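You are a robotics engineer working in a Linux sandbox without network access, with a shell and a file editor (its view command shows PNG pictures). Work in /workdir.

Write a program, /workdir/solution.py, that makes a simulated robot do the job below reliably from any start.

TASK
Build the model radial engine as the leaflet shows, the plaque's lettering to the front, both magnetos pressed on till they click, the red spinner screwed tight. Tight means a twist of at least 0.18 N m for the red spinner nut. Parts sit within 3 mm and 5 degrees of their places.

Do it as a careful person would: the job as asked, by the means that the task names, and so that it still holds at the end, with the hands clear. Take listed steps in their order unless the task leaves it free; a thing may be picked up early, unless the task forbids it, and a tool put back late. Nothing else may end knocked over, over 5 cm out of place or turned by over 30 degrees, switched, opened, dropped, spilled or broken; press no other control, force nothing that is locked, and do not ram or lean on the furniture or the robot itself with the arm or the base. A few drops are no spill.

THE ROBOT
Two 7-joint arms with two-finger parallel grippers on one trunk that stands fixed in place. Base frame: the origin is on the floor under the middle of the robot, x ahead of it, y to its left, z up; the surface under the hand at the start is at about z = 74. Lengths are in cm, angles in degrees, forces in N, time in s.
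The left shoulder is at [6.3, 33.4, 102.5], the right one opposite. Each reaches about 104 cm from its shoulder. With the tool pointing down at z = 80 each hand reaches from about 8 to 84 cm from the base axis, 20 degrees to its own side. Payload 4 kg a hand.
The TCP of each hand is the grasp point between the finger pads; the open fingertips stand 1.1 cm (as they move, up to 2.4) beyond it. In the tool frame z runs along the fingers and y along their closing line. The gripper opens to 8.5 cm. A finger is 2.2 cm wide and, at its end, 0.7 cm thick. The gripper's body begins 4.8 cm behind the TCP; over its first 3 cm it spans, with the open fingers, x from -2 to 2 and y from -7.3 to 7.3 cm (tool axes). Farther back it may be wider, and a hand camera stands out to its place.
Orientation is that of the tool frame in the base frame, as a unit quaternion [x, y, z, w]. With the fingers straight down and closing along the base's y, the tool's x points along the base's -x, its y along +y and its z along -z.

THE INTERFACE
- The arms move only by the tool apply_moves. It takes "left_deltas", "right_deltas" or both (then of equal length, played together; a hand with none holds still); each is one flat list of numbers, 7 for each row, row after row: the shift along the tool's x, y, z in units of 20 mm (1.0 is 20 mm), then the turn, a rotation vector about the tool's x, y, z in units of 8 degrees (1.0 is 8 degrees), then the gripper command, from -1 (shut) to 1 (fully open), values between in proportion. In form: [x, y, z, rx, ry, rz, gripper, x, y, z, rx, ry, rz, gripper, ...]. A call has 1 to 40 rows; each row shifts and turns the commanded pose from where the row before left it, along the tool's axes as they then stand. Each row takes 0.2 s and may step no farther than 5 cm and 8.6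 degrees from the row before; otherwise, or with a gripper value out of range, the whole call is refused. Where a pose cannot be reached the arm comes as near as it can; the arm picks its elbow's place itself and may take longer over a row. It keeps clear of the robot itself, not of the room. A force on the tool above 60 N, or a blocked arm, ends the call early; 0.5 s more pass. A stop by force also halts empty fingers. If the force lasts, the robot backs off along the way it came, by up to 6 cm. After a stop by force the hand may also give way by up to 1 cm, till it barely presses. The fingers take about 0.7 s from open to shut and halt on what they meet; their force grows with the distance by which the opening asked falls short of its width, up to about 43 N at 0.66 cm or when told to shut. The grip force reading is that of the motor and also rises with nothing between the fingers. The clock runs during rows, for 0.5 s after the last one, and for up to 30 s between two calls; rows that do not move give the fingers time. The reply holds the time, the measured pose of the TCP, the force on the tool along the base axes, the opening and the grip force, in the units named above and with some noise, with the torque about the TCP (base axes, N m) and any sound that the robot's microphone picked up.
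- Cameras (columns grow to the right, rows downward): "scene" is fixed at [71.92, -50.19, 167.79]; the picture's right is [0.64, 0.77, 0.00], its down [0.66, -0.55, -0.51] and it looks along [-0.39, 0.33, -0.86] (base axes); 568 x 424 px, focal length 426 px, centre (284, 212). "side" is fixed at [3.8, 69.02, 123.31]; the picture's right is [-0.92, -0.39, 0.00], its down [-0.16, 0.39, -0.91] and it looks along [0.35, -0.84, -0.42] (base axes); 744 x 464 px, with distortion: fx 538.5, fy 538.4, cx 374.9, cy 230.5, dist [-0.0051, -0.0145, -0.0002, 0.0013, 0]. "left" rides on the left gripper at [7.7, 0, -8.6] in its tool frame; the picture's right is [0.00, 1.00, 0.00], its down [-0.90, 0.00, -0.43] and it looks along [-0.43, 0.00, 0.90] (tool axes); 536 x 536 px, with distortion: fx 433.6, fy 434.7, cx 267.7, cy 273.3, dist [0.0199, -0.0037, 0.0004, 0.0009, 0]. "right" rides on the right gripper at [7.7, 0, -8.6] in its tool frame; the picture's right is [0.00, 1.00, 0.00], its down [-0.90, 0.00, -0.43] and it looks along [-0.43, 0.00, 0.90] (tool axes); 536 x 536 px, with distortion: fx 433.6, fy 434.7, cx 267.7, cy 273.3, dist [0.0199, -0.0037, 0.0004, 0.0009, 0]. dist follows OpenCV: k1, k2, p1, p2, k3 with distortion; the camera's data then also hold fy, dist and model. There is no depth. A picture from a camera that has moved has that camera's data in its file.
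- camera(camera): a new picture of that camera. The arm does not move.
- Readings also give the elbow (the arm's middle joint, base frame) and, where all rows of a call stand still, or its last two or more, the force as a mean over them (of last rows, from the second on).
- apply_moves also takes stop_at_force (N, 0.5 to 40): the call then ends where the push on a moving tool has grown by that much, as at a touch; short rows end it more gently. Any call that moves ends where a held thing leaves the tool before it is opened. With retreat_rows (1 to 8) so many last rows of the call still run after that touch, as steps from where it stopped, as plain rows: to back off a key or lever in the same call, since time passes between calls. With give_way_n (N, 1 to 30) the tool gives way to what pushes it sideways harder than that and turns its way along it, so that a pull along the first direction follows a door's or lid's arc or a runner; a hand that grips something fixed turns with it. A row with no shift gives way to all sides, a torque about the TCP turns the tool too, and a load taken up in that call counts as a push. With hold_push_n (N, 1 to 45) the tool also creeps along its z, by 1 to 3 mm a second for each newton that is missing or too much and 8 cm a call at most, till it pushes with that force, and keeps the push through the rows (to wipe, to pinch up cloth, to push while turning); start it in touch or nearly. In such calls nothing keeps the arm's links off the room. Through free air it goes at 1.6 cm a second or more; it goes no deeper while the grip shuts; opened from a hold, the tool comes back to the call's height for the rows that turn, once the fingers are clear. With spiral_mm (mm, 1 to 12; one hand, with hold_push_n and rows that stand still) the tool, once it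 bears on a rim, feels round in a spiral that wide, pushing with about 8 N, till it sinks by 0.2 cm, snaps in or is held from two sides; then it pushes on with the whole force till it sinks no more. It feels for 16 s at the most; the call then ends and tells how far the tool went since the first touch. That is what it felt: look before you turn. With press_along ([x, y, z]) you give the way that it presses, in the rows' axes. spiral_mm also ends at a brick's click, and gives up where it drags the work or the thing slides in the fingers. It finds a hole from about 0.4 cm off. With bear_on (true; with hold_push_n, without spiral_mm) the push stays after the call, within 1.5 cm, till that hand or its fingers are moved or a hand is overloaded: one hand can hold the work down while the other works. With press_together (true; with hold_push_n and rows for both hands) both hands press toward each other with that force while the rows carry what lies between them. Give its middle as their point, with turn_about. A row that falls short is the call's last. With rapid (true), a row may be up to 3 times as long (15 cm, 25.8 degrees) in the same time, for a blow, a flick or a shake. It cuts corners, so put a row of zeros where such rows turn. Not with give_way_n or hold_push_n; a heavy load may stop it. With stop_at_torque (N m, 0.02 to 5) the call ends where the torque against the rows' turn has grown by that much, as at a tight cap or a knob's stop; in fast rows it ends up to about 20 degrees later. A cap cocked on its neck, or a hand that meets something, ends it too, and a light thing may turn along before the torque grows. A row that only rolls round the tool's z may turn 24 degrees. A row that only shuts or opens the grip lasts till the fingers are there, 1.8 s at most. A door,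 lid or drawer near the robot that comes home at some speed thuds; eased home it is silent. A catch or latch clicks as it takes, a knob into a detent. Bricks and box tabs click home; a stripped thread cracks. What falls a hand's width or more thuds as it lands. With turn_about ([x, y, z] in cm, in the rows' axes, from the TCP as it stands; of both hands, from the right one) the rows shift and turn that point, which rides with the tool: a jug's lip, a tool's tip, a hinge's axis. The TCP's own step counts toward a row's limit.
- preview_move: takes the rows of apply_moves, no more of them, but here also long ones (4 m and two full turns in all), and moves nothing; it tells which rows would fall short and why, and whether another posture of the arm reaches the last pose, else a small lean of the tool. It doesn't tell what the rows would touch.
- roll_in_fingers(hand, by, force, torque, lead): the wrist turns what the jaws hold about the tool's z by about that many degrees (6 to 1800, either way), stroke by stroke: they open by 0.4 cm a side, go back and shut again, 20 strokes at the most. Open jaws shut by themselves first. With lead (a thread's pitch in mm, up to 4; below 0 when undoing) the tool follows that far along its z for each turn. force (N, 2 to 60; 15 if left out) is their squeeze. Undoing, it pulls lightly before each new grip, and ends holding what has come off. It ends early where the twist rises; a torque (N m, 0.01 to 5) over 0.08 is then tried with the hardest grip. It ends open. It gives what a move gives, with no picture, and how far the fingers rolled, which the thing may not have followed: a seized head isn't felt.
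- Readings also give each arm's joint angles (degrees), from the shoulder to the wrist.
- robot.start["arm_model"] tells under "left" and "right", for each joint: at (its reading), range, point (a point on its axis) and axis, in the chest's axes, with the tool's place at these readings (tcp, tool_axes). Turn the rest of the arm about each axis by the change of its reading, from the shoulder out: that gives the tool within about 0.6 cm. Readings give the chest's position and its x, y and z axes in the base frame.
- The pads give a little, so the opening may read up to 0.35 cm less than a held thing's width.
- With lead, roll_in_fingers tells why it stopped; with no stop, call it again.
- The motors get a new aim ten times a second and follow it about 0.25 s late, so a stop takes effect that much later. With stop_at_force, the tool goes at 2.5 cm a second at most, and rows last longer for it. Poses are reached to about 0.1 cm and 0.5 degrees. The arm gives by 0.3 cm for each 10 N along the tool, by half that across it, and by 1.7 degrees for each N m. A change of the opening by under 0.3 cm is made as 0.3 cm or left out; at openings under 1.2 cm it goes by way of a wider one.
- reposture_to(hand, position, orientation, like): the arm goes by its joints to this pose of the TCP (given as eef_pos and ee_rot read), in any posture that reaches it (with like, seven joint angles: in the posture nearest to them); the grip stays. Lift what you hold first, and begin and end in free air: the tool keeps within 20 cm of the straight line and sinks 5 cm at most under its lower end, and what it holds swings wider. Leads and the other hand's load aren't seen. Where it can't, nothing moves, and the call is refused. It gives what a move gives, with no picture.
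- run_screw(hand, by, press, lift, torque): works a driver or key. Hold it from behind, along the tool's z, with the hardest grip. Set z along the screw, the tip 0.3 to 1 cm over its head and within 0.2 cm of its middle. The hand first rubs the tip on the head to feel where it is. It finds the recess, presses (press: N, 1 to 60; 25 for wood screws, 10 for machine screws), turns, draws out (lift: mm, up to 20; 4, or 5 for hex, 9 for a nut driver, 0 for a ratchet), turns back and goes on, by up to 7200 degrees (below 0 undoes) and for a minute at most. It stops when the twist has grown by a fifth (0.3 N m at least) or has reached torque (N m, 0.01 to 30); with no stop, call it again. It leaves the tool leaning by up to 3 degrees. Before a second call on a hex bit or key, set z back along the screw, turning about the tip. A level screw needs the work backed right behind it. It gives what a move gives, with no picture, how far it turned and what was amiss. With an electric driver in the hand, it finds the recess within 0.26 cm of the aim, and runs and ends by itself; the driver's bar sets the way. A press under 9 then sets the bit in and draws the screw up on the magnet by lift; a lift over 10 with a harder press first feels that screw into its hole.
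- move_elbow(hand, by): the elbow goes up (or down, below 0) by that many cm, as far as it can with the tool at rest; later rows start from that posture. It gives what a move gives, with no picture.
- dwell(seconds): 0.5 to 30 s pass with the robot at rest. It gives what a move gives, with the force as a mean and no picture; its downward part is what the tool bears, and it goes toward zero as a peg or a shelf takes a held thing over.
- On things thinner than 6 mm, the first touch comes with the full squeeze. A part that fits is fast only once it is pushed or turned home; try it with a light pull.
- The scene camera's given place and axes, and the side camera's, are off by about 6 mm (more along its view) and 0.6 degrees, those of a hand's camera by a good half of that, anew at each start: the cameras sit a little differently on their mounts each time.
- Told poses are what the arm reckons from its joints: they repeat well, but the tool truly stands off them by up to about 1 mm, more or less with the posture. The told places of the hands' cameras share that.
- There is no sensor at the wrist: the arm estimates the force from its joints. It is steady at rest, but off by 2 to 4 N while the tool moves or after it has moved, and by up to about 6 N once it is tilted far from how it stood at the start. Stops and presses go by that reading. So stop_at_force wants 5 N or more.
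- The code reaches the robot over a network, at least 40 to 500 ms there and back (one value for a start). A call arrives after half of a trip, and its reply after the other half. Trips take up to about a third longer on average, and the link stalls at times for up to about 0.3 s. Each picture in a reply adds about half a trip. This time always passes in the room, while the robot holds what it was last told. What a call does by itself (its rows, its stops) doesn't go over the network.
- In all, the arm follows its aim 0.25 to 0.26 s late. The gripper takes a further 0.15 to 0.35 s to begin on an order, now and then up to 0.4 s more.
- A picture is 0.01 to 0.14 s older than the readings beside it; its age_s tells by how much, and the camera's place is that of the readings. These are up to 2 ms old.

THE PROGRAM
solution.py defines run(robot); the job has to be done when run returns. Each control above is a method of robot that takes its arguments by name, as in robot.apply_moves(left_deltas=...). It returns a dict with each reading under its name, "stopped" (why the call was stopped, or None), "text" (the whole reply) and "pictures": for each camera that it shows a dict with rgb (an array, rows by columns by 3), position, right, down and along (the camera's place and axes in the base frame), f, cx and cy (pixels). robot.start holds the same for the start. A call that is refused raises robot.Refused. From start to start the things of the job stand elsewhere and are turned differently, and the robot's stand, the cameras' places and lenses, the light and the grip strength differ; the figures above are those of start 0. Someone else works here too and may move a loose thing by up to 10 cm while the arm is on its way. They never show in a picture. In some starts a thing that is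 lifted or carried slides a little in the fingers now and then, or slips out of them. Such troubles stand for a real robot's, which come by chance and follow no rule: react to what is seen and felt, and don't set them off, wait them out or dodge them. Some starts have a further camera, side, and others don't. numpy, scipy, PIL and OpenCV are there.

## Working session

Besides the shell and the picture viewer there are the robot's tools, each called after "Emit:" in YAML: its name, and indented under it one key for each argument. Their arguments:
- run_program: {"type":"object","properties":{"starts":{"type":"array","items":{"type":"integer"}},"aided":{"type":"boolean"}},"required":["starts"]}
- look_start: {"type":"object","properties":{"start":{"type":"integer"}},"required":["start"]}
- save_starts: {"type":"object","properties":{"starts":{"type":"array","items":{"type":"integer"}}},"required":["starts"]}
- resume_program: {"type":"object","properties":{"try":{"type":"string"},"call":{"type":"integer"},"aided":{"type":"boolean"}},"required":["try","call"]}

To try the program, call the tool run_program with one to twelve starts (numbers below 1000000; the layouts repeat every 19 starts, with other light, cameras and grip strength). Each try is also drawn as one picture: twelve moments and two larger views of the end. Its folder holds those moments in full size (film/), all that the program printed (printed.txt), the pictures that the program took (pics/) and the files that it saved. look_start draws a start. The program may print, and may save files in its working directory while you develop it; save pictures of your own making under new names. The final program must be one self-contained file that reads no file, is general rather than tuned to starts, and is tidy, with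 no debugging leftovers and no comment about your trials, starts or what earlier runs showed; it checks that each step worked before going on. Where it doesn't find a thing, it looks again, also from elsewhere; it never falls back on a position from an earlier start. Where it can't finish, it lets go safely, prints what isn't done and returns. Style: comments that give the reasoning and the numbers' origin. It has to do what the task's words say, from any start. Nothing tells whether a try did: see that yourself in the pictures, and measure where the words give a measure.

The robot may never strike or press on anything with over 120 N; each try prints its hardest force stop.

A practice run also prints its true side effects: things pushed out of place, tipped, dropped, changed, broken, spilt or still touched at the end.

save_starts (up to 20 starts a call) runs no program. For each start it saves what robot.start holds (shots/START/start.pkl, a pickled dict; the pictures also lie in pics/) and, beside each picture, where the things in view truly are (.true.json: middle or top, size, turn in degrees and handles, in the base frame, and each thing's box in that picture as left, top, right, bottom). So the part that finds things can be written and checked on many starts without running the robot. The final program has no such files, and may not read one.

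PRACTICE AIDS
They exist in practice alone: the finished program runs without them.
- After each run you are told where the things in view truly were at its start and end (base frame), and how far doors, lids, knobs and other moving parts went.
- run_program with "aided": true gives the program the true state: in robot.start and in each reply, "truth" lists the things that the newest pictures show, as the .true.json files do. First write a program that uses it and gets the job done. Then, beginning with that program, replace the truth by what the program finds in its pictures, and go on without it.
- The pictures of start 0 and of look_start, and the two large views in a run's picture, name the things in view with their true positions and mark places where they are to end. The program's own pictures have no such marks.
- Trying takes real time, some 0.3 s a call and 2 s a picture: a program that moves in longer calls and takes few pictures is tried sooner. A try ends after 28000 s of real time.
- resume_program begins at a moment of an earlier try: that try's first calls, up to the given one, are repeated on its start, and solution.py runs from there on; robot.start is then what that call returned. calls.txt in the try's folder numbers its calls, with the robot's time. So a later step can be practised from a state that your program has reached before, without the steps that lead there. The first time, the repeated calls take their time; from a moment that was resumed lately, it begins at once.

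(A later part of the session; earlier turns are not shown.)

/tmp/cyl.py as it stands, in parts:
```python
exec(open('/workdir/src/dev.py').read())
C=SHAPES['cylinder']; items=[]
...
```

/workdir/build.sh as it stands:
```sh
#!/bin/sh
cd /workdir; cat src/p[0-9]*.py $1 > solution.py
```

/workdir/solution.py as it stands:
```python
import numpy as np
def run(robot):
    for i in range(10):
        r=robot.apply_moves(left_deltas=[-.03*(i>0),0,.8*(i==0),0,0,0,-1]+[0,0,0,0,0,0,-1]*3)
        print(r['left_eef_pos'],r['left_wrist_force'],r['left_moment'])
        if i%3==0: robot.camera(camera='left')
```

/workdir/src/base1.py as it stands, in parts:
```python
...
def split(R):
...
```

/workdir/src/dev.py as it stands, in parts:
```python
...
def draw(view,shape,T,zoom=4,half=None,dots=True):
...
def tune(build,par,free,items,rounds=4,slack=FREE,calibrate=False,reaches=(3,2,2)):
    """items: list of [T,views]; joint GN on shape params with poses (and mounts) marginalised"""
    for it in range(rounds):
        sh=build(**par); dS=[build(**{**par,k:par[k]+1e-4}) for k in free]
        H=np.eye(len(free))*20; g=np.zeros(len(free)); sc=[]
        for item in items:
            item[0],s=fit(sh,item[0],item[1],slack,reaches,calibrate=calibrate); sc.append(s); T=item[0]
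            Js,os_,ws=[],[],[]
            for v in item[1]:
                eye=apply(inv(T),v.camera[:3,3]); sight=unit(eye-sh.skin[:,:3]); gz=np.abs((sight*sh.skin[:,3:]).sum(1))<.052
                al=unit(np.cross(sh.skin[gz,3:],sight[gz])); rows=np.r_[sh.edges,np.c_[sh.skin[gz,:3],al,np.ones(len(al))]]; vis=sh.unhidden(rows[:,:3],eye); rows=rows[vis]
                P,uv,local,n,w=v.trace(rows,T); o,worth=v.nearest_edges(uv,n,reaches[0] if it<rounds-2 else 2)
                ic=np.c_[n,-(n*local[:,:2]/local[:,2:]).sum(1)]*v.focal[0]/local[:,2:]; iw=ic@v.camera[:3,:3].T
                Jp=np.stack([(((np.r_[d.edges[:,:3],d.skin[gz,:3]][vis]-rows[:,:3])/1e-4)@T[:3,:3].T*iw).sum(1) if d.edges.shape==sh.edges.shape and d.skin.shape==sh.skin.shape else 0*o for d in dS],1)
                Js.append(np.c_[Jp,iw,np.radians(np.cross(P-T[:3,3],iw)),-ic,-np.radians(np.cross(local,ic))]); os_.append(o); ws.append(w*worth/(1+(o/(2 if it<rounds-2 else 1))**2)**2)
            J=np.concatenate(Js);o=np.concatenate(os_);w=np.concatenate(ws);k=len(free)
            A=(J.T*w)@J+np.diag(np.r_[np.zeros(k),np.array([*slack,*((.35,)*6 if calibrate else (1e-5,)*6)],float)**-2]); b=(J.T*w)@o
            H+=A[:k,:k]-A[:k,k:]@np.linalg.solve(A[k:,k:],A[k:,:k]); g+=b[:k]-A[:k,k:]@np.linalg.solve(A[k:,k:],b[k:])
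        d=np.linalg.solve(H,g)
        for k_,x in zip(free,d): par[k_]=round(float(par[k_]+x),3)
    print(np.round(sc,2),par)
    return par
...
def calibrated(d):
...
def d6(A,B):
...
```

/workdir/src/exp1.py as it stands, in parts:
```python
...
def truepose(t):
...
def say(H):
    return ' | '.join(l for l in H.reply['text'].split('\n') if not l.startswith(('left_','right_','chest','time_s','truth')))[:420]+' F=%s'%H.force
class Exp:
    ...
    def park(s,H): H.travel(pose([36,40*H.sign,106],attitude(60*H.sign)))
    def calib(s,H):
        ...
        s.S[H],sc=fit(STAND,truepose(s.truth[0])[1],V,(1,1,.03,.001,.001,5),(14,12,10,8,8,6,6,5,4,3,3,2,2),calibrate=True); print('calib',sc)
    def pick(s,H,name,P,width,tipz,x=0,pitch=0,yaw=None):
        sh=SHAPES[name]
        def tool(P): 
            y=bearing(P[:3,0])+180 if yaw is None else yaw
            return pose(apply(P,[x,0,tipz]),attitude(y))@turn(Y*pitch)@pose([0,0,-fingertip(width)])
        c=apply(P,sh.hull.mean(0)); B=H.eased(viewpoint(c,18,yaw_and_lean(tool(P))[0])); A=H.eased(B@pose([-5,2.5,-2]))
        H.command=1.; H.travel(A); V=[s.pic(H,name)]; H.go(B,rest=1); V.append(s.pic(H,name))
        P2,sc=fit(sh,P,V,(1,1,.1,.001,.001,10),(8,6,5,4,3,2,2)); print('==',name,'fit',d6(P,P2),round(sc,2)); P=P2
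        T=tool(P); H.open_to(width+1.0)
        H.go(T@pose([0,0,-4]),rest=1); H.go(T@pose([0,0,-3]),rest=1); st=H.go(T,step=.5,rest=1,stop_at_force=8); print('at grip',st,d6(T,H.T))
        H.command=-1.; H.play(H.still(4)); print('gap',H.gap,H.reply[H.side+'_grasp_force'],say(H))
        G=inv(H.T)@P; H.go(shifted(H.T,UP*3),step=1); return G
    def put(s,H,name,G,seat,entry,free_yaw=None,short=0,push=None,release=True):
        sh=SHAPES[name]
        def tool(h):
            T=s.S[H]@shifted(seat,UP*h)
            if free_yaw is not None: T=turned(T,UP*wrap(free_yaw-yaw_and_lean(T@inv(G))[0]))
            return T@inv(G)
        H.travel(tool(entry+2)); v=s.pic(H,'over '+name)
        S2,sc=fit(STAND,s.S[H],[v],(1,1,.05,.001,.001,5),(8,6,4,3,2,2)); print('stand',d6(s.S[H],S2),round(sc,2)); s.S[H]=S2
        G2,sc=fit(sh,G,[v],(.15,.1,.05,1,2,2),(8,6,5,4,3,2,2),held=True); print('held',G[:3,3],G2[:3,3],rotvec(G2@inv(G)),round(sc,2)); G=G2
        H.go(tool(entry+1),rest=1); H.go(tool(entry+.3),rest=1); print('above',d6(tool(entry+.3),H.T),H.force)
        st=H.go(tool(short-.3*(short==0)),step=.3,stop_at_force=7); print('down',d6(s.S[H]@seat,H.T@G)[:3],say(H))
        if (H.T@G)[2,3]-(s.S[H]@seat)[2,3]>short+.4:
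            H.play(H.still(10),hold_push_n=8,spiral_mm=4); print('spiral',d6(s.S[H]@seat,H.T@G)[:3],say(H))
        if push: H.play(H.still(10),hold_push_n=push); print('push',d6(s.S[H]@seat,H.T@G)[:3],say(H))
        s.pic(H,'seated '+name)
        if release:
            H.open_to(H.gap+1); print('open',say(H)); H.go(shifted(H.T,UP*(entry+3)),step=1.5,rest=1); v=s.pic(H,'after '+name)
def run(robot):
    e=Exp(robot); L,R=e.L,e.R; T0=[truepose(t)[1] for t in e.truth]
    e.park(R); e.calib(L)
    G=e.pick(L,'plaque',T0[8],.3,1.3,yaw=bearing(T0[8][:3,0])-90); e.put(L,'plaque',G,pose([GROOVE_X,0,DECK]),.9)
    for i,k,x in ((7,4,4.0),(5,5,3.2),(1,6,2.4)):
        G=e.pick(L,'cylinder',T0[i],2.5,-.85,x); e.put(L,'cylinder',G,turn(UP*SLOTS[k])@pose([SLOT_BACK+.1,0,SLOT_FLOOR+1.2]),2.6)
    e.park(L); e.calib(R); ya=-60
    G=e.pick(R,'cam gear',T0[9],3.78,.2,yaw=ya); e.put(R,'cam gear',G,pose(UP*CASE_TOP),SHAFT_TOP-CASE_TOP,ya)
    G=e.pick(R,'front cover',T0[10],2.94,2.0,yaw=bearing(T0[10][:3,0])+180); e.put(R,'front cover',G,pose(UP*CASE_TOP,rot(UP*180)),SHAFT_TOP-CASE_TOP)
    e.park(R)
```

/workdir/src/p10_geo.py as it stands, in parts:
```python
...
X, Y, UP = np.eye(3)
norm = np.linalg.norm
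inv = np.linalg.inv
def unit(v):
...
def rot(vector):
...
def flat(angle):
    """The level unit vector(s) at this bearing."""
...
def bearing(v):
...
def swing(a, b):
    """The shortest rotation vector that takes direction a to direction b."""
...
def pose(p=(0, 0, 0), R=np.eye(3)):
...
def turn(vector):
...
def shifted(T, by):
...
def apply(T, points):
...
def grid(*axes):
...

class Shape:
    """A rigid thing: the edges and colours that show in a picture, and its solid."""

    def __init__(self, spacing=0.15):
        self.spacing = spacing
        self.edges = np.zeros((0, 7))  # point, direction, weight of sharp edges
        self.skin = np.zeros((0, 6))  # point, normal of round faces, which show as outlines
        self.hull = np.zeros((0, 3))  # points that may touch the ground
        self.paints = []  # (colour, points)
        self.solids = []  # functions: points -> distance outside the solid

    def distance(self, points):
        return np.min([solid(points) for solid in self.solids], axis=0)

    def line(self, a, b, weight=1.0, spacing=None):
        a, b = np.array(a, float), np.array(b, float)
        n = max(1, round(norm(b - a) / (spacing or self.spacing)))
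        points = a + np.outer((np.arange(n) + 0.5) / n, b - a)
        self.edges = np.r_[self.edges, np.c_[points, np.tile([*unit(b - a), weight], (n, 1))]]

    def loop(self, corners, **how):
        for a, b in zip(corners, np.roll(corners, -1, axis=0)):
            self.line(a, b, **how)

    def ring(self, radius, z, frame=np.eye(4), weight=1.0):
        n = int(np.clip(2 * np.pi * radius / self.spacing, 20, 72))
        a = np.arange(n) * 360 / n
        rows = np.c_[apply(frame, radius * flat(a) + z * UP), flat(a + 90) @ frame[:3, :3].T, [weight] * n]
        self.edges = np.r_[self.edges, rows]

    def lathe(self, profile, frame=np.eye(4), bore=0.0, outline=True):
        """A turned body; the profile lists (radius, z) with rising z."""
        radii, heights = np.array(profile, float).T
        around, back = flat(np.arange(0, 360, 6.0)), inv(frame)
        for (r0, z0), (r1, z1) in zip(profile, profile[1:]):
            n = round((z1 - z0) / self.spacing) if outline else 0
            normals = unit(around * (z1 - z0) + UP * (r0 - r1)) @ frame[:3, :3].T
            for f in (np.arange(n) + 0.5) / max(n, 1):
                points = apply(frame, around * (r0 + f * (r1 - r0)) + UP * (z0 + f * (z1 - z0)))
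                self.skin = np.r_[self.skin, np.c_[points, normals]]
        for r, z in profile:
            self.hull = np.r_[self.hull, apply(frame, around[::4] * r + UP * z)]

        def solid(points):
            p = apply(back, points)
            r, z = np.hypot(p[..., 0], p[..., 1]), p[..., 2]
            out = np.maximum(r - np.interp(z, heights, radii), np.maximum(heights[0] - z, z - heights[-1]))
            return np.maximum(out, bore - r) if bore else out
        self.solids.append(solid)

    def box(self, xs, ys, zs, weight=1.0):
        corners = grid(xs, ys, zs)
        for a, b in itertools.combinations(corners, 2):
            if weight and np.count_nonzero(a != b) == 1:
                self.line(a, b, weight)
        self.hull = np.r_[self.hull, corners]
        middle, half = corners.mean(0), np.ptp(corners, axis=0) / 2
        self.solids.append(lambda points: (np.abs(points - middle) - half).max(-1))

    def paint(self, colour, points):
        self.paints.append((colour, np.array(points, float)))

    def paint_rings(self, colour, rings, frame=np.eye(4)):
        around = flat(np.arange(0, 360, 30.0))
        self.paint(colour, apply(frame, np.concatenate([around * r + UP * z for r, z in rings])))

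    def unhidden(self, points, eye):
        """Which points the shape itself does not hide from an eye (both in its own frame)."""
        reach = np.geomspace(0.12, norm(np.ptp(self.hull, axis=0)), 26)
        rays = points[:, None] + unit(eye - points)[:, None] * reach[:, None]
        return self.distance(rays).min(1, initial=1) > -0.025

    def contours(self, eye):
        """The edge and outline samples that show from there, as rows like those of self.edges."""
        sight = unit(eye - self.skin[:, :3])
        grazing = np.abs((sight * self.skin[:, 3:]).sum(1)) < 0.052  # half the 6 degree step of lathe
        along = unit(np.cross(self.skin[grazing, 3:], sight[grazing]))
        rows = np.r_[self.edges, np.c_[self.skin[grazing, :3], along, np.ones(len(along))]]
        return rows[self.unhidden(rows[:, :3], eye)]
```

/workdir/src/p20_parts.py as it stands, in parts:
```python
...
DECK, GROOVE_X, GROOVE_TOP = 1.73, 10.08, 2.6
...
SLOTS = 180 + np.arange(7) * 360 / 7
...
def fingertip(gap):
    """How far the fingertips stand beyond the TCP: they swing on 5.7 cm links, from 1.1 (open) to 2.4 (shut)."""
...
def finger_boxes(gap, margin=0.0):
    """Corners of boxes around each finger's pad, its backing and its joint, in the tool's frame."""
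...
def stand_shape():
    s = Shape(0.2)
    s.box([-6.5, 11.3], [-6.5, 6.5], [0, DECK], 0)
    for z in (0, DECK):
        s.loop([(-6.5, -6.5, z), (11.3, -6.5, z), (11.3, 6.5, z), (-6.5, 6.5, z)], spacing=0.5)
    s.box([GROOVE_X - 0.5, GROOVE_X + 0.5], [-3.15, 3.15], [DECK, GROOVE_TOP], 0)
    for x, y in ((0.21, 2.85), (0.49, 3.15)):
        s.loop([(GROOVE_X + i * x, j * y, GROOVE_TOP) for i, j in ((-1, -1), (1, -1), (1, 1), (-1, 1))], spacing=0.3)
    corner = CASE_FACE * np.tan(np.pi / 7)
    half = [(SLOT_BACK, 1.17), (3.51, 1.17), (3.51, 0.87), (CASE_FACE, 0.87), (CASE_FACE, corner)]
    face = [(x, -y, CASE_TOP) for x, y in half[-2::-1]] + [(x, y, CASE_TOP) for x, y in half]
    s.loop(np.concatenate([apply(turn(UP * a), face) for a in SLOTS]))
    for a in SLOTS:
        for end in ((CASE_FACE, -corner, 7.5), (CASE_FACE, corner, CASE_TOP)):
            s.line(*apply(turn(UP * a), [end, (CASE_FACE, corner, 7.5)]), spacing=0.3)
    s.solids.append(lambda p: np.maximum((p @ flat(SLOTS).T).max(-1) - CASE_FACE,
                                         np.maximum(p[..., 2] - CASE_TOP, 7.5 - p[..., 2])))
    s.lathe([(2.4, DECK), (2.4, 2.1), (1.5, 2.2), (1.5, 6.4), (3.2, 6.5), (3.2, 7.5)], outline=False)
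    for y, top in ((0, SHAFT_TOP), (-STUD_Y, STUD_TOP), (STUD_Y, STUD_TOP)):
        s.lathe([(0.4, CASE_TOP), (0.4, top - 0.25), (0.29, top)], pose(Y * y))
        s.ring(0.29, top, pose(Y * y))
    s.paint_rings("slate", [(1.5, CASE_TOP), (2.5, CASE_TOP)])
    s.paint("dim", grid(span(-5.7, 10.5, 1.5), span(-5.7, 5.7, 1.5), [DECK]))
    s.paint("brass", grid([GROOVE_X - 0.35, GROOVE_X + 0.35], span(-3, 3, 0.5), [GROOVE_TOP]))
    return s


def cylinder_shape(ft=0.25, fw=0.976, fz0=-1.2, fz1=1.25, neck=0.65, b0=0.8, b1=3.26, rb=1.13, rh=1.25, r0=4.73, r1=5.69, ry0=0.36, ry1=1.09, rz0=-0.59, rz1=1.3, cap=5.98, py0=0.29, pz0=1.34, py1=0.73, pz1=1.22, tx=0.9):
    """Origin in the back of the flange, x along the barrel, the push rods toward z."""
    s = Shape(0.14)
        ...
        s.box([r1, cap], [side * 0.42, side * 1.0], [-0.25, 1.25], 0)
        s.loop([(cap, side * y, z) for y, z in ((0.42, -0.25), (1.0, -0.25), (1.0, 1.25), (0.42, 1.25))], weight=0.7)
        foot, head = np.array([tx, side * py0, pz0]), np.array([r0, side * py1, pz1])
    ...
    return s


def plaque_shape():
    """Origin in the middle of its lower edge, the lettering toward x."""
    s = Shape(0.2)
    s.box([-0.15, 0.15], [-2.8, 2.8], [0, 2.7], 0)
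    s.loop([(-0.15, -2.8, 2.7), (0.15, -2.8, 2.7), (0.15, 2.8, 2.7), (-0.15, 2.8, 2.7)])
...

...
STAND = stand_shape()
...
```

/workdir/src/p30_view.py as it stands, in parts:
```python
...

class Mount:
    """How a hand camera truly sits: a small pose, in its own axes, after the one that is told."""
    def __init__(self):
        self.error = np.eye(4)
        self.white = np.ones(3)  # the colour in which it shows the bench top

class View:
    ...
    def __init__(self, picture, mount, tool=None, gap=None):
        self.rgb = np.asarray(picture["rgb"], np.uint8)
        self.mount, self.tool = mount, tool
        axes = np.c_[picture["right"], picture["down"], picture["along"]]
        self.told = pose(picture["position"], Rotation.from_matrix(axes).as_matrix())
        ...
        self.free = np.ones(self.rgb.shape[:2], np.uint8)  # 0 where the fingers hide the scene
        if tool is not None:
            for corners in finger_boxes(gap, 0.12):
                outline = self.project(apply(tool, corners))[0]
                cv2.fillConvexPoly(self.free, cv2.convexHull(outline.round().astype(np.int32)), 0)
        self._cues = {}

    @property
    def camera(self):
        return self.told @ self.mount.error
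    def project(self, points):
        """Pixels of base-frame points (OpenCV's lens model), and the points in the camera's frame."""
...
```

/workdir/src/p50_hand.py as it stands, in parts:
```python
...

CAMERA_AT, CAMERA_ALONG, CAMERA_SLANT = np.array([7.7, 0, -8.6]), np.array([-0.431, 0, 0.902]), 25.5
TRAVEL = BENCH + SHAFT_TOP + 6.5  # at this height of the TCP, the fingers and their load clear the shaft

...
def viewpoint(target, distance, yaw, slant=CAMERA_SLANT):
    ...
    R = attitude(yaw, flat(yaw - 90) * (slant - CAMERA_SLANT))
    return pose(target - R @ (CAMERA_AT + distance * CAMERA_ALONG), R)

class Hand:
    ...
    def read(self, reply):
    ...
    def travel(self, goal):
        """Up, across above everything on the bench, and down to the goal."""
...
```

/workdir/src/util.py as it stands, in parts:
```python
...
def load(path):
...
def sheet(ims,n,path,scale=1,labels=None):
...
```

View /workdir/v/a.png

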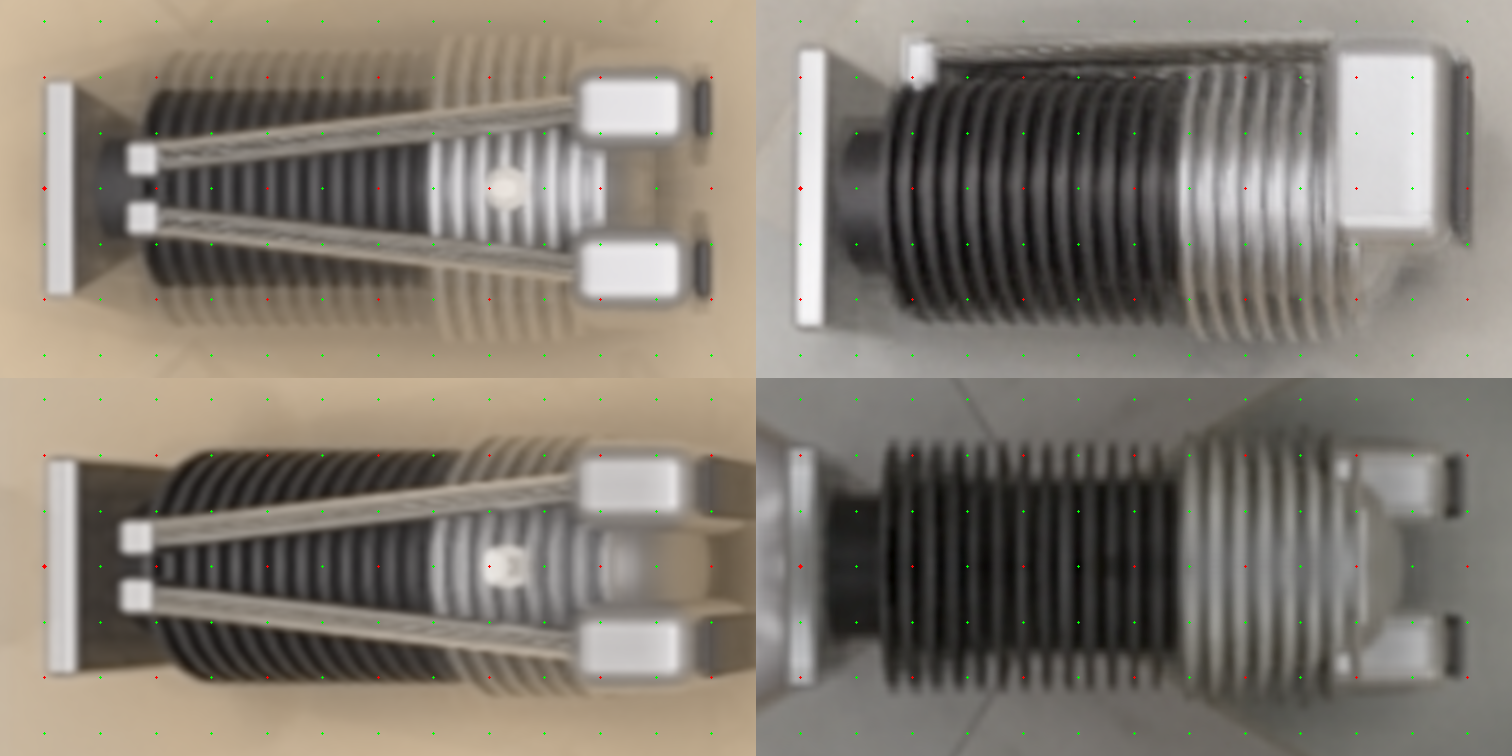

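```bash
cd /workdir && python3 - <<'E'
p='src/p10_geo.py'; s=open(p).read()
s=s[:s.index('class Shape:')]+'''class Shape:
    """A rigid thing: the edges and colours that show in a picture, and its solid."""

    def __init__(self, spacing=0.15):
        self.spacing = spacing
        self.edges = np.zeros((0, 7))  # point, direction and weight of samples on sharp edges
        self.bevels = np.zeros((0, 12))  # point, the two faces' normals, radius, weights as outline and as crease
        self.hoops = np.zeros((0, 9))  # centre, axis, radius, taper and weight of circles on round faces
        self.hull = np.zeros((0, 3))  # points that may touch the ground
        self.paints = []  # (colour, points)
        self.solids = []  # functions: points -> distance outside the solid

    def distance(self, points):
        return np.min([solid(points) for solid in self.solids], axis=0)

    def dots(self, a, b, spacing=None):
        a, b = np.array(a, float), np.array(b, float)
        n = max(1, round(norm(b - a) / (spacing or self.spacing)))
        return a + np.outer((np.arange(n) + 0.5) / n, b - a)

    def line(self, a, b, weight=1.0, spacing=None):
        points = self.dots(a, b, spacing)
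        self.edges = np.r_[self.edges, np.c_[points, [[*unit(np.subtract(b, a)), weight]] * len(points)]]

    def loop(self, corners, **how):
        for a, b in zip(corners, np.roll(corners, -1, axis=0)):
            self.line(a, b, **how)

    def ring(self, radius, z, frame=np.eye(4), weight=1.0):
        n = int(np.clip(2 * np.pi * radius / self.spacing, 20, 72))
        a = np.arange(n) * 360 / n
        rows = np.c_[apply(frame, radius * flat(a) + z * UP), flat(a + 90) @ frame[:3, :3].T, [weight] * n]
        self.edges = np.r_[self.edges, rows]

    def lathe(self, profile, frame=np.eye(4), bore=0.0, weight=1.0):
        """A turned body; the profile lists (radius, z) with rising z."""
        radii, heights = np.array(profile, float).T
        back = inv(frame)
        for (r0, z0), (r1, z1) in zip(profile, profile[1:]):
            if z1 - z0 > self.spacing / 2:
                self.hoops = np.r_[self.hoops, [[*apply(frame, UP * z), *frame[:3, 2], r, (r1 - r0) / (z1 - z0), weight]
                                                for r, z in self.dots((r0, z0), (r1, z1))]]
        for r, z in profile:
            self.hull = np.r_[self.hull, apply(frame, flat(np.arange(0, 360, 22.5)) * r + UP * z)]

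        def solid(points):
            p = apply(back, points)
            r, z = np.hypot(p[..., 0], p[..., 1]), p[..., 2]
            out = np.maximum(r - np.interp(z, heights, radii), np.maximum(heights[0] - z, z - heights[-1]))
            return np.maximum(out, bore - r) if bore else out
        self.solids.append(solid)

    def box(self, xs, ys, zs, bevel=0.0, weights=(0, 0)):
        """A box with rounded edges, which count with these weights as its outline and inside it."""
        corners = grid(xs, ys, zs)
        middle, half = corners.mean(0), np.ptp(corners, axis=0) / 2 - bevel
        for a, b in itertools.combinations(grid(*[(-1, 1)] * 3), 2):
            if any(weights) and np.count_nonzero(a != b) == 1:
                points = self.dots(middle + a * half, middle + b * half)
                self.bevels = np.r_[self.bevels, np.c_[points, [[*np.diag(a)[a == b].ravel(), bevel, *weights]] * len(points)]]
        self.hull = np.r_[self.hull, corners]

        def solid(points):
            out = np.abs(points - middle) - half
            return norm(np.maximum(out, 0), axis=-1) + np.minimum(out.max(-1), 0) - bevel
        self.solids.append(solid)

    def paint(self, colour, points):
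        self.paints.append((colour, np.array(points, float)))

    def paint_rings(self, colour, rings, frame=np.eye(4)):
        around = flat(np.arange(0, 360, 30.0))
        self.paint(colour, apply(frame, np.concatenate([around * r + UP * z for r, z in rings])))

    def unhidden(self, points, eye):
        """Which points the shape does not hide from an eye (both in its own frame)."""
        middle, radius = self.hull.mean(0), norm(np.ptp(self.hull, axis=0))
        start = np.maximum(norm(points - middle, axis=1) - radius / 2, 0)
        reach = start[:, None] + np.geomspace(0.12, radius, 22)
        rays = points[:, None] + unit(eye - points)[:, None] * reach[..., None]
        return self.distance(rays).min(1, initial=1) > -0.025

    def outlines(self, eye):
        """Samples, like those of self.edges, on all lines that the shape draws for an eye."""
        core, one, other, (bevel, outer, inner) = *np.split(self.bevels[:, :9], 3, axis=1), self.bevels[:, 9:].T
        a, b = ((face * (eye - core)).sum(1, keepdims=True) for face in (one, other))
        normal = unit(np.where(a * b < 0, np.abs(b) * one + np.abs(a) * other, one + other))
        weight = np.where(a * b < 0, outer[:, None], inner[:, None] * (a > 0))
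        rows = [self.edges, np.c_[core + bevel[:, None] * normal, np.cross(one, other), weight]]
        centre, axis, radius, taper, weight = np.split(self.hoops, [3, 6, 7, 8], axis=1)
        height = ((eye - centre) * axis).sum(1, keepdims=True)
        out = eye - centre - height * axis
        cosine = np.clip((radius + taper * height) / (norm(out, axis=1, keepdims=True) + 1e-9), -1, 1)
        for side in (-1, 1):  # the two places on each hoop at which the line of sight grazes the face
            spoke = cosine * unit(out) + side * np.sqrt(1 - cosine ** 2) * np.cross(axis, unit(out))
            rows.append(np.c_[centre + radius * spoke, unit(axis + taper * spoke), weight * (np.abs(cosine) < 1)])
        return np.concatenate(rows)

    def contours(self, eye):
        """Those of the outlines that show."""
        rows = self.outlines(eye)
        rows = rows[rows[:, 6] > 0]
        return rows[self.unhidden(rows[:, :3], eye)]


'''
open(p,'w').write(s)
p='src/p20_parts.py'; s=open(p).read()
s=s.replace('[0, DECK], 0)','[0, DECK])').replace('[DECK, GROOVE_TOP], 0)','[DECK, GROOVE_TOP])').replace('outline=False','weight=0').replace('[0, 2.7], 0)','[0, 2.7])')
a=s.index('def cylinder_shape'); b=s.index('def plaque_shape')
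s=s[:a]+'''def cylinder_shape(ft=0.26, fw=0.98, fz=1.25, fb=0.03, neck=0.68, b0=0.78, b1=3.42, rb=1.15, rh=1.26, r0=4.75, r1=5.85, ry0=0.33, ry1=1.13, rz0=-0.52, rz1=1.36, rbev=0.18, cap=5.99, cy0=0.46, cy1=0.99, cz0=-0.45, cz1=1.15, py0=0.27, pz0=1.25, py1=0.72, pz1=1.25, t0=0.75, t1=1.03, ty0=0.13, ty1=0.4, tz=1.42, pr=0.11):
    """Origin in the back of the flange, x along the barrel, the push rods toward z."""
    s = Shape(0.14)
    s.box([0, ft], [-fw, fw], [-fz, fz], fb, (2, 2))
    axis = turn(Y * 90)
    s.lathe([(neck, ft), (neck, b0)], axis, weight=0.5)
    s.lathe([(rb, b0), (rb, b1)], axis, weight=0.6)  # the fins make a ragged outline
    s.lathe([(rh, b1), (rh, r0)], axis, weight=0.6)
    s.ring(rb, b0, axis, 0.4)
    for side in (-1, 1):
        s.box([r0, r1], [side * ry0, side * ry1], [rz0, rz1], rbev, (0.8, 0))  # rocker box
        s.box([r1, cap], [side * cy0, side * cy1], [cz0, cz1], 0.04, (1.2, 0))  # its dark lid
        s.box([t0, t1], [side * ty0, side * ty1], [0.9, tz], 0.03, (1.2, 0))  # tappet
        foot, head = np.array([t1, side * py0, pz0]), np.array([r0, side * py1, pz1])
        s.lathe([(pr, 0), (pr, norm(head - foot))], pose(foot, rot(swing(UP, head - foot))))
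        s.paint("steel", grid([5.05, 5.3, 5.55], [side * 0.6, side * 0.85], [rz0, rz1]))
        s.paint("steel", grid([5.05, 5.5], [side * ry1], [-0.1, 0.3, 0.7, 1.1]))
    s.paint_rings("black", [(rb, x) for x in (1.1, 1.7, 2.3, 2.9)], axis)
    s.paint_rings("busy", [(rh, x) for x in (3.7, 4.3)], axis)
    return s


'''+s[b:]
open(p,'w').write(s)
p='src/dev.py'; s=open(p).read()
a=s.index("                eye=apply(inv(T)"); b=s.index("                P,uv,local")
s=s[:a]+"                eye=apply(inv(T),v.camera[:3,3]); rows=sh.outlines(eye); vis=(rows[:,6]>0)&sh.unhidden(rows[:,:3],eye); rows=rows[vis]\n"+s[b:]
a=s.index("                Jp=np.stack"); b=s.index("                Js.append")
s=s[:a]+"                Jp=np.stack([(np.clip((d[vis,:3]-rows[:,:3])/1e-4,-3,3)@T[:3,:3].T*iw).sum(1) if len(d)==len(vis) else 0*o for d in (d.outlines(eye) for d in dS)],1)\n"+s[b:]
open(p,'w').write(s)
p='src/p30_view.py'; s=open(p).read()
s=s.replace('''class Mount:''','''# The hand cameras in the tool's frame, from the task: they look 25.5 degrees in toward the fingers.
CAMERA_SLANT = 25.5
CAMERA = pose([7.68, 0, -8.6], rot(Y * -CAMERA_SLANT) @ rot(UP * 90))


class Mount:''')
s=s.replace('''        self.white = np.ones(3)''','''        self.offsets = []  # told place of the camera less the one that follows from the told tool
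        self.white = np.ones(3)''')
s=s.replace('''        self.mount, self.tool = mount, tool
''','''        self.mount = mount
''').replace('''        if tool is not None:
            for corners in finger_boxes(gap, 0.12):
                outline = self.project(apply(tool, corners))[0]
''','''        if tool is not None:
            # The two disagree by a steady millimetre or so. Less that, the camera's is the finer reading.
            mount.offsets.append((self.told - tool @ CAMERA)[:3, 3])
            self.told = shifted(self.told, -np.median(mount.offsets, axis=0))
            self.tool = self.told @ inv(CAMERA)
            for corners in finger_boxes(gap, 0.12):
                outline = self.project(apply(self.tool, corners))[0]
''')
open(p,'w').write(s)
p='src/p50_hand.py'; s=open(p).read()
s=s.replace("CAMERA_AT, CAMERA_ALONG, CAMERA_SLANT = np.array([7.7, 0, -8.6]), np.array([-0.431, 0, 0.902]), 25.5\n","").replace("R @ (CAMERA_AT + distance * CAMERA_ALONG)","R @ apply(CAMERA, UP * distance)")
open(p,'w').write(s)
E
python3 /tmp/cyl.py; cat > /tmp/a.py <<'E'
exec(open('/workdir/src/dev.py').read())
import inspect
items=[i[:2] for i in pickle.load(open('/tmp/cyl.pkl','rb'))]
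par={k:p.default for k,p in inspect.signature(cylinder_shape).parameters.items()}
par=tune(cylinder_shape,par,[k for k in par if k not in('b1','fb')],items,6)
E
echo; time python3 /tmp/a.py
```

```text
start24 2 180 0.62; start24 3 0 0.65; start28 3 0 0.64; start28 4 90 0.63; start28 6 0 0.65; start19 6 90 0.64; start21 3 0 0.64; start21 6 0 0.66; start29 2 90 0.59; start29 6 0 0.61; start30 5 0 0.64; start30 6 0 0.66; start31 2 90 0.54; start31 3 0 0.59; start31 6 0 0.62; start34 6 0 0.67; start36 3 0 0.67; start36 5 90 0.64; start36 6 0 0.62; 
[0.66 0.7  0.67 0.68 0.69 0.67 0.68 0.75 0.58 0.69 0.72 0.71 0.61 0.62 0.69 0.75 0.75 0.68 0.72] {'ft': 0.241, 'fw': 0.975, 'fz': 1.255, 'fb': 0.03, 'neck': 0.662, 'b0': 0.824, 'b1': 3.42, 'rb': 1.133, 'rh': 1.27, 'r0': 4.783, 'r1': 5.853, 'ry0': 0.329, 'ry1': 1.126, 'rz0': -0.477, 'rz1': 1.425, 'rbev': 0.278, 'cap': 6.01, 'cy0': 0.454, 'cy1': 1.009, 'cz0': -0.274, 'cz1': 1.214, 'py0': 0.295, 'pz0': 1.282, 'py1': 0.727, 'pz1': 1.312, 't0': 0.78, 't1': 0.965, 'ty0': 0.128, 'ty1': 0.401, 'tz': 1.454, 'pr': 0.123}
real	0m7.508s
user	0m13.909s
sys	0m0.168s
```

```bash
cd /workdir && cat >> src/dev.py <<'E'
import inspect,re
def params(f): return {k:p.default for k,p in inspect.signature(f).parameters.items() if p.default is not inspect._empty}
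def freeze(f,par):
    p='/workdir/src/p20_parts.py'; s=open(p).read()
    s=re.sub(r'def %s\(.*\):'%f.__name__,'def %s(%s):'%(f.__name__,', '.join('%s=%s'%kv for kv in par.items())),s); open(p,'w').write(s)
E
cat > /tmp/a.py <<'E'
exec(open('/workdir/src/dev.py').read())
items=[i[:2] for i in pickle.load(open('/tmp/cyl.pkl','rb'))]
par=params(cylinder_shape)
par=tune(cylinder_shape,par,[k for k in par if k not in('b1',)],items,8); freeze(cylinder_shape,par); C=cylinder_shape(**par)
L,M,S=calibrated('/workdir/runs/008_start19'); S1=S['left'][0]
g=lambda t:[l['view'] for l in L if l['tag']==t]
ov,se,af,pre=g('over cylinder'),g('seated cylinder'),g('after cylinder'),g('cylinder'); ims=[]
for k,slot in ((0,4),(1,5),(2,6)):
    G=pose([(-3.95,-3.25,-2.45)[k],0,1.45],np.diag([1.,-1,-1]))
    for v in (ov[k],se[k])[:2-(k==1)]:
        rs=sorted((fit(C,shifted(G,[x,0,z]),[v],(.5,.1,.5,3,5,2),(8,6,5,4,3,2,2),held=True) for x in (-.15,0,.15) for z in (-.15,0,.15)),key=lambda r:-r[1]); best=rs[0]
        S2,s2=fit(STAND,S1,[v],(1,1,.5,.001,.001,5),(8,6,4,3,2,2)); seat=S2@turn(UP*SLOTS[slot])
        print(k,d6(pose(R=G[:3,:3]),best[0]),'in stand',d6(seat,v.tool@best[0])[:3],[(float(r[0][0,3].round(2)),float(r[1].round(2))) for r in rs])
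        if v is ov[k]: v.rgb=(255*(v.rgb/255.)**.6).astype(np.uint8); ims.append(draw(v,C,v.tool@best[0],700)[:,130:570])
sheet(ims,3,'/workdir/v/a.png')
E
python3 /tmp/a.py
```

```text
[0.65 0.69 0.65 0.68 0.68 0.64 0.68 0.74 0.58 0.68 0.71 0.7  0.6  0.62 0.69 0.74 0.73 0.66 0.72] {'ft': 0.225, 'fw': 0.971, 'fz': 1.256, 'fb': -0.003, 'neck': 0.661, 'b0': 0.816, 'b1': 3.42, 'rb': 1.134, 'rh': 1.269, 'r0': 4.804, 'r1': 5.846, 'ry0': 0.332, 'ry1': 1.121, 'rz0': -0.472, 'rz1': 1.442, 'rbev': 0.255, 'cap': 6.005, 'cy0': 0.454, 'cy1': 1.008, 'cz0': -0.26, 'cz1': 1.227, 'py0': 0.294, 'pz0': 1.293, 'py1': 0.73, 'pz1': 1.325, 't0': 0.768, 't1': 0.948, 'ty0': 0.127, 'ty1': 0.402, 'tz': 1.45, 'pr': 0.123}
0 [-3.908 -0.01  -1.415  0.669  0.69  -0.077] in stand [ 3.099 -0.034 13.802] [(-3.91, 0.69), (-3.91, 0.69), (-4.11, 0.65), (-3.89, 0.62), (-3.99, 0.61), (-3.82, 0.57), (-3.81, 0.57), (-4.29, 0.51), (-4.29, 0.51)]
0 [-3.905  0.001 -1.302  0.626  2.151 -0.232] in stand [3.092 0.022 9.237] [(-3.9, 0.63), (-3.94, 0.63), (-3.97, 0.6), (-4.5, 0.54), (-3.94, 0.52), (-3.94, 0.52), (-3.79, 0.51), (-3.79, 0.51), (-3.49, 0.47)]
1 [-3.384  0.094 -1.491  0.842  1.271 -1.619] in stand [ 2.97   0.272 13.665] [(-3.38, 0.65), (-3.38, 0.65), (-3.33, 0.63), (-3.33, 0.63), (-3.33, 0.63), (-3.29, 0.55), (-3.27, 0.55), (-3.5, 0.51), (-3.32, 0.5)]
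2 [-2.474  0.007 -1.46   0.158  0.601 -0.441] in stand [ 3.009  0.093 13.725] [(-2.47, 0.66), (-2.47, 0.66), (-2.48, 0.65), (-2.36, 0.5), (-2.39, 0.47), (-2.32, 0.47), (-2.39, 0.46), (-2.37, 0.45), (-2.46, 0.43)]
2 [-2.54   0.05  -1.385  0.006  2.774 -1.192] in stand [3.011 0.006 9.206] [(-2.54, 0.55), (-2.5, 0.54), (-2.51, 0.54), (-2.5, 0.54), (-2.49, 0.54), (-2.42, 0.53), (-2.36, 0.42), (-2.37, 0.4), (-2.41, 0.38)]
```

View /workdir/v/a.png

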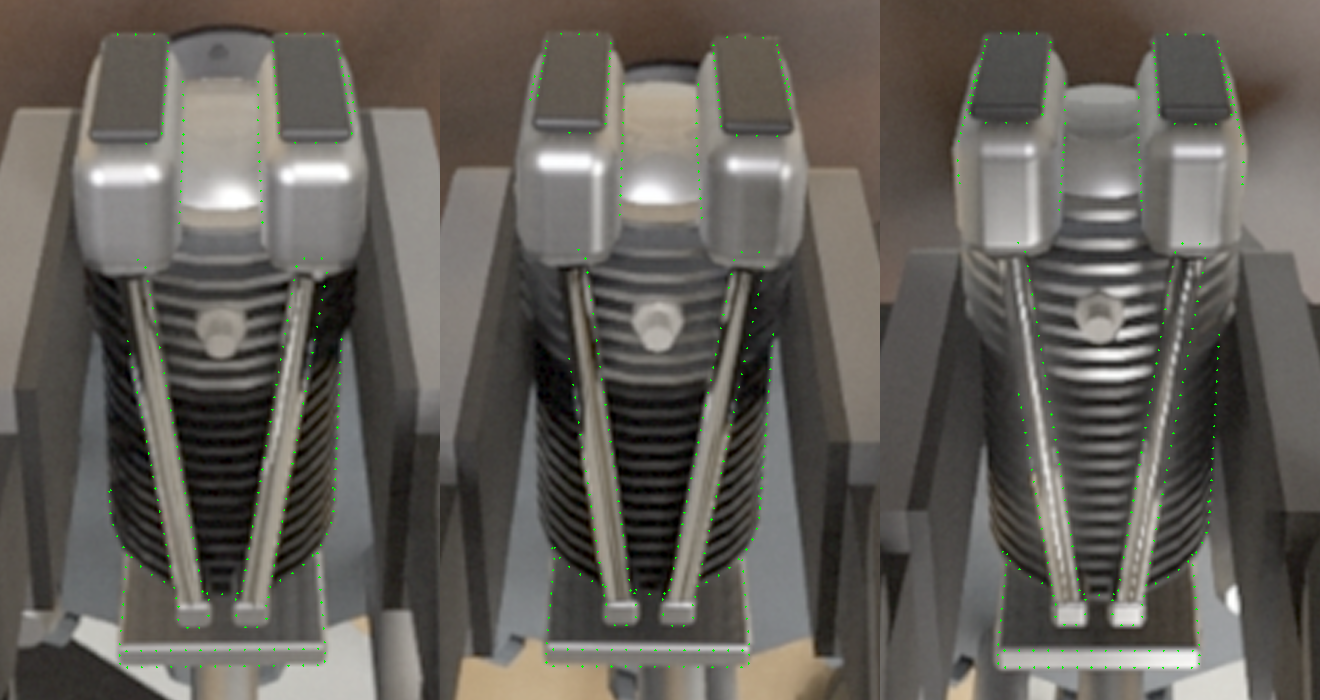

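```bash
cd /workdir
python3 - <<'E'
s=open('/workdir/src/exp1.py').read()
s=s.replace("@pose([0,0,-fingertip(width)])","@pose([off,0,-fingertip(width)])").replace("pitch=0,yaw=None):","pitch=0,yaw=None,off=0):")
s=s.replace("not l.startswith(('left_',","not 'allow a turn' in l and not l.startswith(('left_',").replace("[:420]",".replace('; the commanded pose now lies on the row','')[:300]")
s=s.replace("H.go(shifted(H.T,UP*3),step=1); return G","H.go(shifted(H.T,UP*3),step=1); print('lift',H.gap,say(H)); return G")
s=s.replace("H.go(T@pose([0,0,-4]),rest=1); H.go(T@pose([0,0,-3]),rest=1)","H.go(shifted(T,UP*4),rest=1); H.go(shifted(T,UP*3),rest=1)").replace("; print('at grip',st,d6(T,H.T))","")
s=s.replace("H.travel(tool(entry+2)); v=","st=H.travel(tool(entry+2)); st and print('travel',st); v=").replace("; print('above',d6(tool(entry+.3),H.T),H.force)","").replace("(8,6,5,4,3,2,2)); print('=='","(12,10,8,6,5,4,3,2,2)); print('=='")
s=s[:s.index('def run(robot)')]+'''def run(robot):
    e=Exp(robot); L,R=e.L,e.R; T0=[truepose(t)[1] for t in e.truth]
    e.park(L); e.calib(R); ya=0; up=lambda z:pose(UP*z)
    G=e.pick(R,'cam gear',T0[9],3.78,.35,yaw=ya,pitch=27,off=.65); e.put(R,'cam gear',G,up(CASE_TOP),SHAFT_TOP-CASE_TOP,ya)
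    G=e.pick(R,'front cover',T0[10],6.86,.75,yaw=bearing(T0[10][:3,0])+180,pitch=27,off=.45); e.put(R,'front cover',G,pose(UP*CASE_TOP,rot(UP*180)),SHAFT_TOP-CASE_TOP)
    for P,y in ((T0[15],STUD_Y),(pose([36.5,-34.2,74.9]),-STUD_Y)):
        G=e.pick(R,'magneto',P,1.8,.8,yaw=-70); e.put(R,'magneto',G,pose([0,y,12.37]),.9,-72,push=(12 if y>0 else 26))
    G=e.pick(R,'nose case',T0[11],3.,.3,yaw=ya,pitch=15,off=.4); e.put(R,'nose case',G,up(13.34),SHAFT_TOP-13.34,ya)
    G=e.pick(R,'thrust collar',T0[12],2.,.35,yaw=ya,pitch=25,off=.65); e.put(R,'thrust collar',G,up(15.54),SHAFT_TOP-15.54,ya)
    G=e.pick(R,'propeller',T0[13],2.8,.2,yaw=bearing(T0[13][:3,0])+90); e.put(R,'propeller',G,up(16.54)@turn(UP*180),SHAFT_TOP-16.54)
    G=e.pick(R,'hub plate',T0[14],2.8,.2,yaw=ya); e.put(R,'hub plate',G,up(17.94),SHAFT_TOP-17.94,ya)
    G=e.pick(R,'spinner',pose([26.6,-43.7,74.9]),2.8,.3,yaw=-30-180,pitch=6); e.put(R,'spinner',G,up(18.74),SHAFT_TOP-18.74,-200,release=False)
    print(e.S[R],G); pickle.dump((e.S[R],G,R.mount.error),open('state.pkl','wb'))
'''
s=s.replace("if (H.T@G)[2,3]","if name not in ('spinner','magneto') and (H.T@G)[2,3]")
open('/workdir/src/exp3.py','w').write(s)
E
./build.sh src/exp3.py; python3 -c "import solution"
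```

```text
(no output)
```

Emit:
run_program:
  starts: [38]
  aided: true

```text
start 38: the program ran to its end; ended at 445 s after 198 calls; force stops 0; side effects: none; picture: runs/012_start38/film.png
truly, at the start (base frame, cm): engine stand middle [37.4, -11.4, 83.9], turned 109.0 degrees; engine cylinder middle [29.0, 15.3, 76.3], turned -19.0 degrees; engine cylinder middle [25.9, 8.6, 76.2], turned -30.0 degrees; engine cylinder middle [26.8, 2.5, 76.2], turned -4.0 degrees; engine cylinder middle [38.0, 21.7, 76.3], turned 2.0 degrees; engine cylinder middle [44.3, 10.3, 76.3], turned -81.0 degrees; engine cylinder middle [40.8, 28.8, 75.3], turned 4.0 degrees; engine cylinder middle [38.8, 11.5, 76.3], turned 64.0 degrees; brass plaque middle [47.5, 9.0, 76.2], turned -88.0 degrees; cam gear middle [45.0, -36.8, 75.6], turned 178.0 degrees; front cover middle [44.5, -28.8, 76.3], turned -94.0 degrees; nose case middle [43.4, -45.0, 76.0], turned -94.0 degrees; thrust collar middle [37.2, -39.1, 75.4], turned -121.0 degrees; wooden propeller middle [52.0, -36.8, 75.6], turned -94.0 degrees; hub plate middle [34.7, -45.1, 75.3], turned -174.0 degrees; magneto middle [36.2, -26.6, 76.0], turned 73.0 degrees
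truly, at the end (base frame, cm): engine stand middle [36.8, -11.5, 83.9], turned 108.0 degrees; engine cylinder middle [29.0, 15.3, 76.3], turned -19.0 degrees; engine cylinder middle [25.9, 8.6, 76.2], turned -30.0 degrees; engine cylinder middle [26.8, 2.5, 76.2], turned -4.0 degrees; engine cylinder middle [38.0, 21.7, 76.3], turned 2.0 degrees; engine cylinder middle [44.3, 10.3, 76.3], turned -81.0 degrees; engine cylinder middle [40.8, 28.8, 75.3], turned 4.0 degrees; engine cylinder middle [38.8, 11.5, 76.3], turned 64.0 degrees; brass plaque middle [47.5, 9.0, 76.2], turned -88.0 degrees; cam gear middle [34.5, -12.2, 85.3], turned 171.0 degrees; front cover middle [34.5, -12.2, 86.0], turned -72.0 degrees; nose case middle [34.5, -12.3, 88.5], turned -102.0 degrees; thrust collar middle [30.1, -42.9, 75.4], turned -130.0 degrees; wooden propeller middle [34.5, -12.3, 90.3], turned -72.0 degrees; hub plate middle [34.5, -12.3, 91.4], turned -171.0 degrees; magneto middle [33.7, -9.8, 87.6], turned 70.0 degrees
2 0.07 3.25] [-0.07  0.01  3.23] [ 0.    1.53 -0.01] 0.44
down [-0.02 -0.09 -0.04] heard: snap | stopped in row 5 (right hand): the force on the tool changed by as much as was asked's line, as far along as the tool got F=[ 0.5 -0.8  1.4]
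push [-0.01 -0.1  -0.04]  F=[-3.6 -6.5 24.9]
open  F=[0.3 0.2 0.9]
== nose case fit [-0.03  0.02 -0.1  -0.   -0.    2.23] 0.49
gap 3.04 38.9  F=[ 0.1  0.6 -0.1]
lift 3.04  F=[ 0.9  0.3 -0.6]
stand [-0.04 -0.09 -0.03 -0.    0.   -0.02] 0.37
held [-0.51  0.04  2.66] [-0.63  0.    2.64] [0.18 1.15 0.17] 0.66
down [0.11 0.03 1.16] stopped in row 22 (right hand): the force on the tool changed by as much as was asked's line, as far along as the tool got F=[ 1.3  0.8 -0.2]
spiral [-0.18 -0.    1.08] the right tool went since the first touch: [-0.27, -0.04, -0.07] F=[ 2.2 -3.5  9.2]
open  F=[ 0.4  1.1 -0.3]
== thrust collar fit [-0.03 -0.02  0.1   0.    0.    0.56] 0.67
gap 0.0 31.2  F=[ 1.6  1.7 -0.9]
lift 0.0  F=[ 1.7 -0.2 -2.2]
stand [-0.18 -0.05 -0.01 -0.    0.   -0.72] 0.54
held [-0.81  0.04  2.77] [-0.81  0.04  2.77] [0. 0. 0.] 0.0
down [0.13 0.06 3.92] stopped in row 5 (right hand): the force on the tool changed by as much as was asked's line, as far along as the tool got F=[ 0.5  1.  -0.2]
spiral [0.   0.07 3.97] the right tool went since the first touch: [-0.13, -0.02, 0.06] F=[ 2.8 -3.   6.3]
open  F=[ 0.8  0.5 -0.9]
== propeller fit [-0.06 -0.05  0.14  0.   -0.    0.08] 0.65
gap 2.84 39.2  F=[1.3 0.4 0.8]
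lift 2.84  F=[ 0.4  1.2 -0.2]
stand [ 0.    0.05  0.02  0.   -0.    0.03] 0.41
held [-0.02 -0.03  2.66] [-0.08  0.01  2.65] [-0.52 -0.9   0.04] 0.6
down [ 0.   -0.   -0.25]  F=[0.6 1.2 0. ]
open  F=[0.7 1.1 0.2]
== hub plate fit [-0.06 -0.02  0.12 -0.    0.   -1.87] 0.6
gap 2.8 39.0  F=[-0.6 -0.1  0.2]
lift 2.8  F=[ 1.2 -0.8  0.3]
stand [-0.05 -0.03 -0.   -0.    0.   -0.04] 0.45
held [ 0.06 -0.01  2.55] [ 0.01 -0.01  2.6 ] [0.04 1.66 0.  ] 0.65
down [ 0.06  0.03 -0.37]  F=[ 1.1 -0.5  0.2]
open  F=[ 0.8 -0.7  0.6]
== spinner fit [-0.02 -0.16  0.05  0.   -0.    4.13] 0.65
gap 0.0 31.3  F=[ 0.6 -0.2 -0.2]
lift 0.0  F=[ 1.1 -0.6 -1.6]
stand [ 0.11 -0.01 -0.03 -0.   -0.    0.04] 0.47
held [-0.4   0.08  6.52] [-0.5   0.07  6.52] [0.01 0.38 0.  ] 0.12
down [-0.02 -0.   -0.34]  F=[ 1.6  0.5 -0.8]
[[  0.95  -0.3   -0.    34.62]
 [  0.3    0.95   0.   -12.31]
 [  0.    -0.     1.    74.06]
 [  0.     0.     0.     1.  ]] [[ 0.83 -0.56  0.07 -0.4 ]
 [-0.56 -0.83 -0.    0.08]
 [ 0.06 -0.04 -1.    6.52]
 [ 0.    0.    0.    1.  ]]
```

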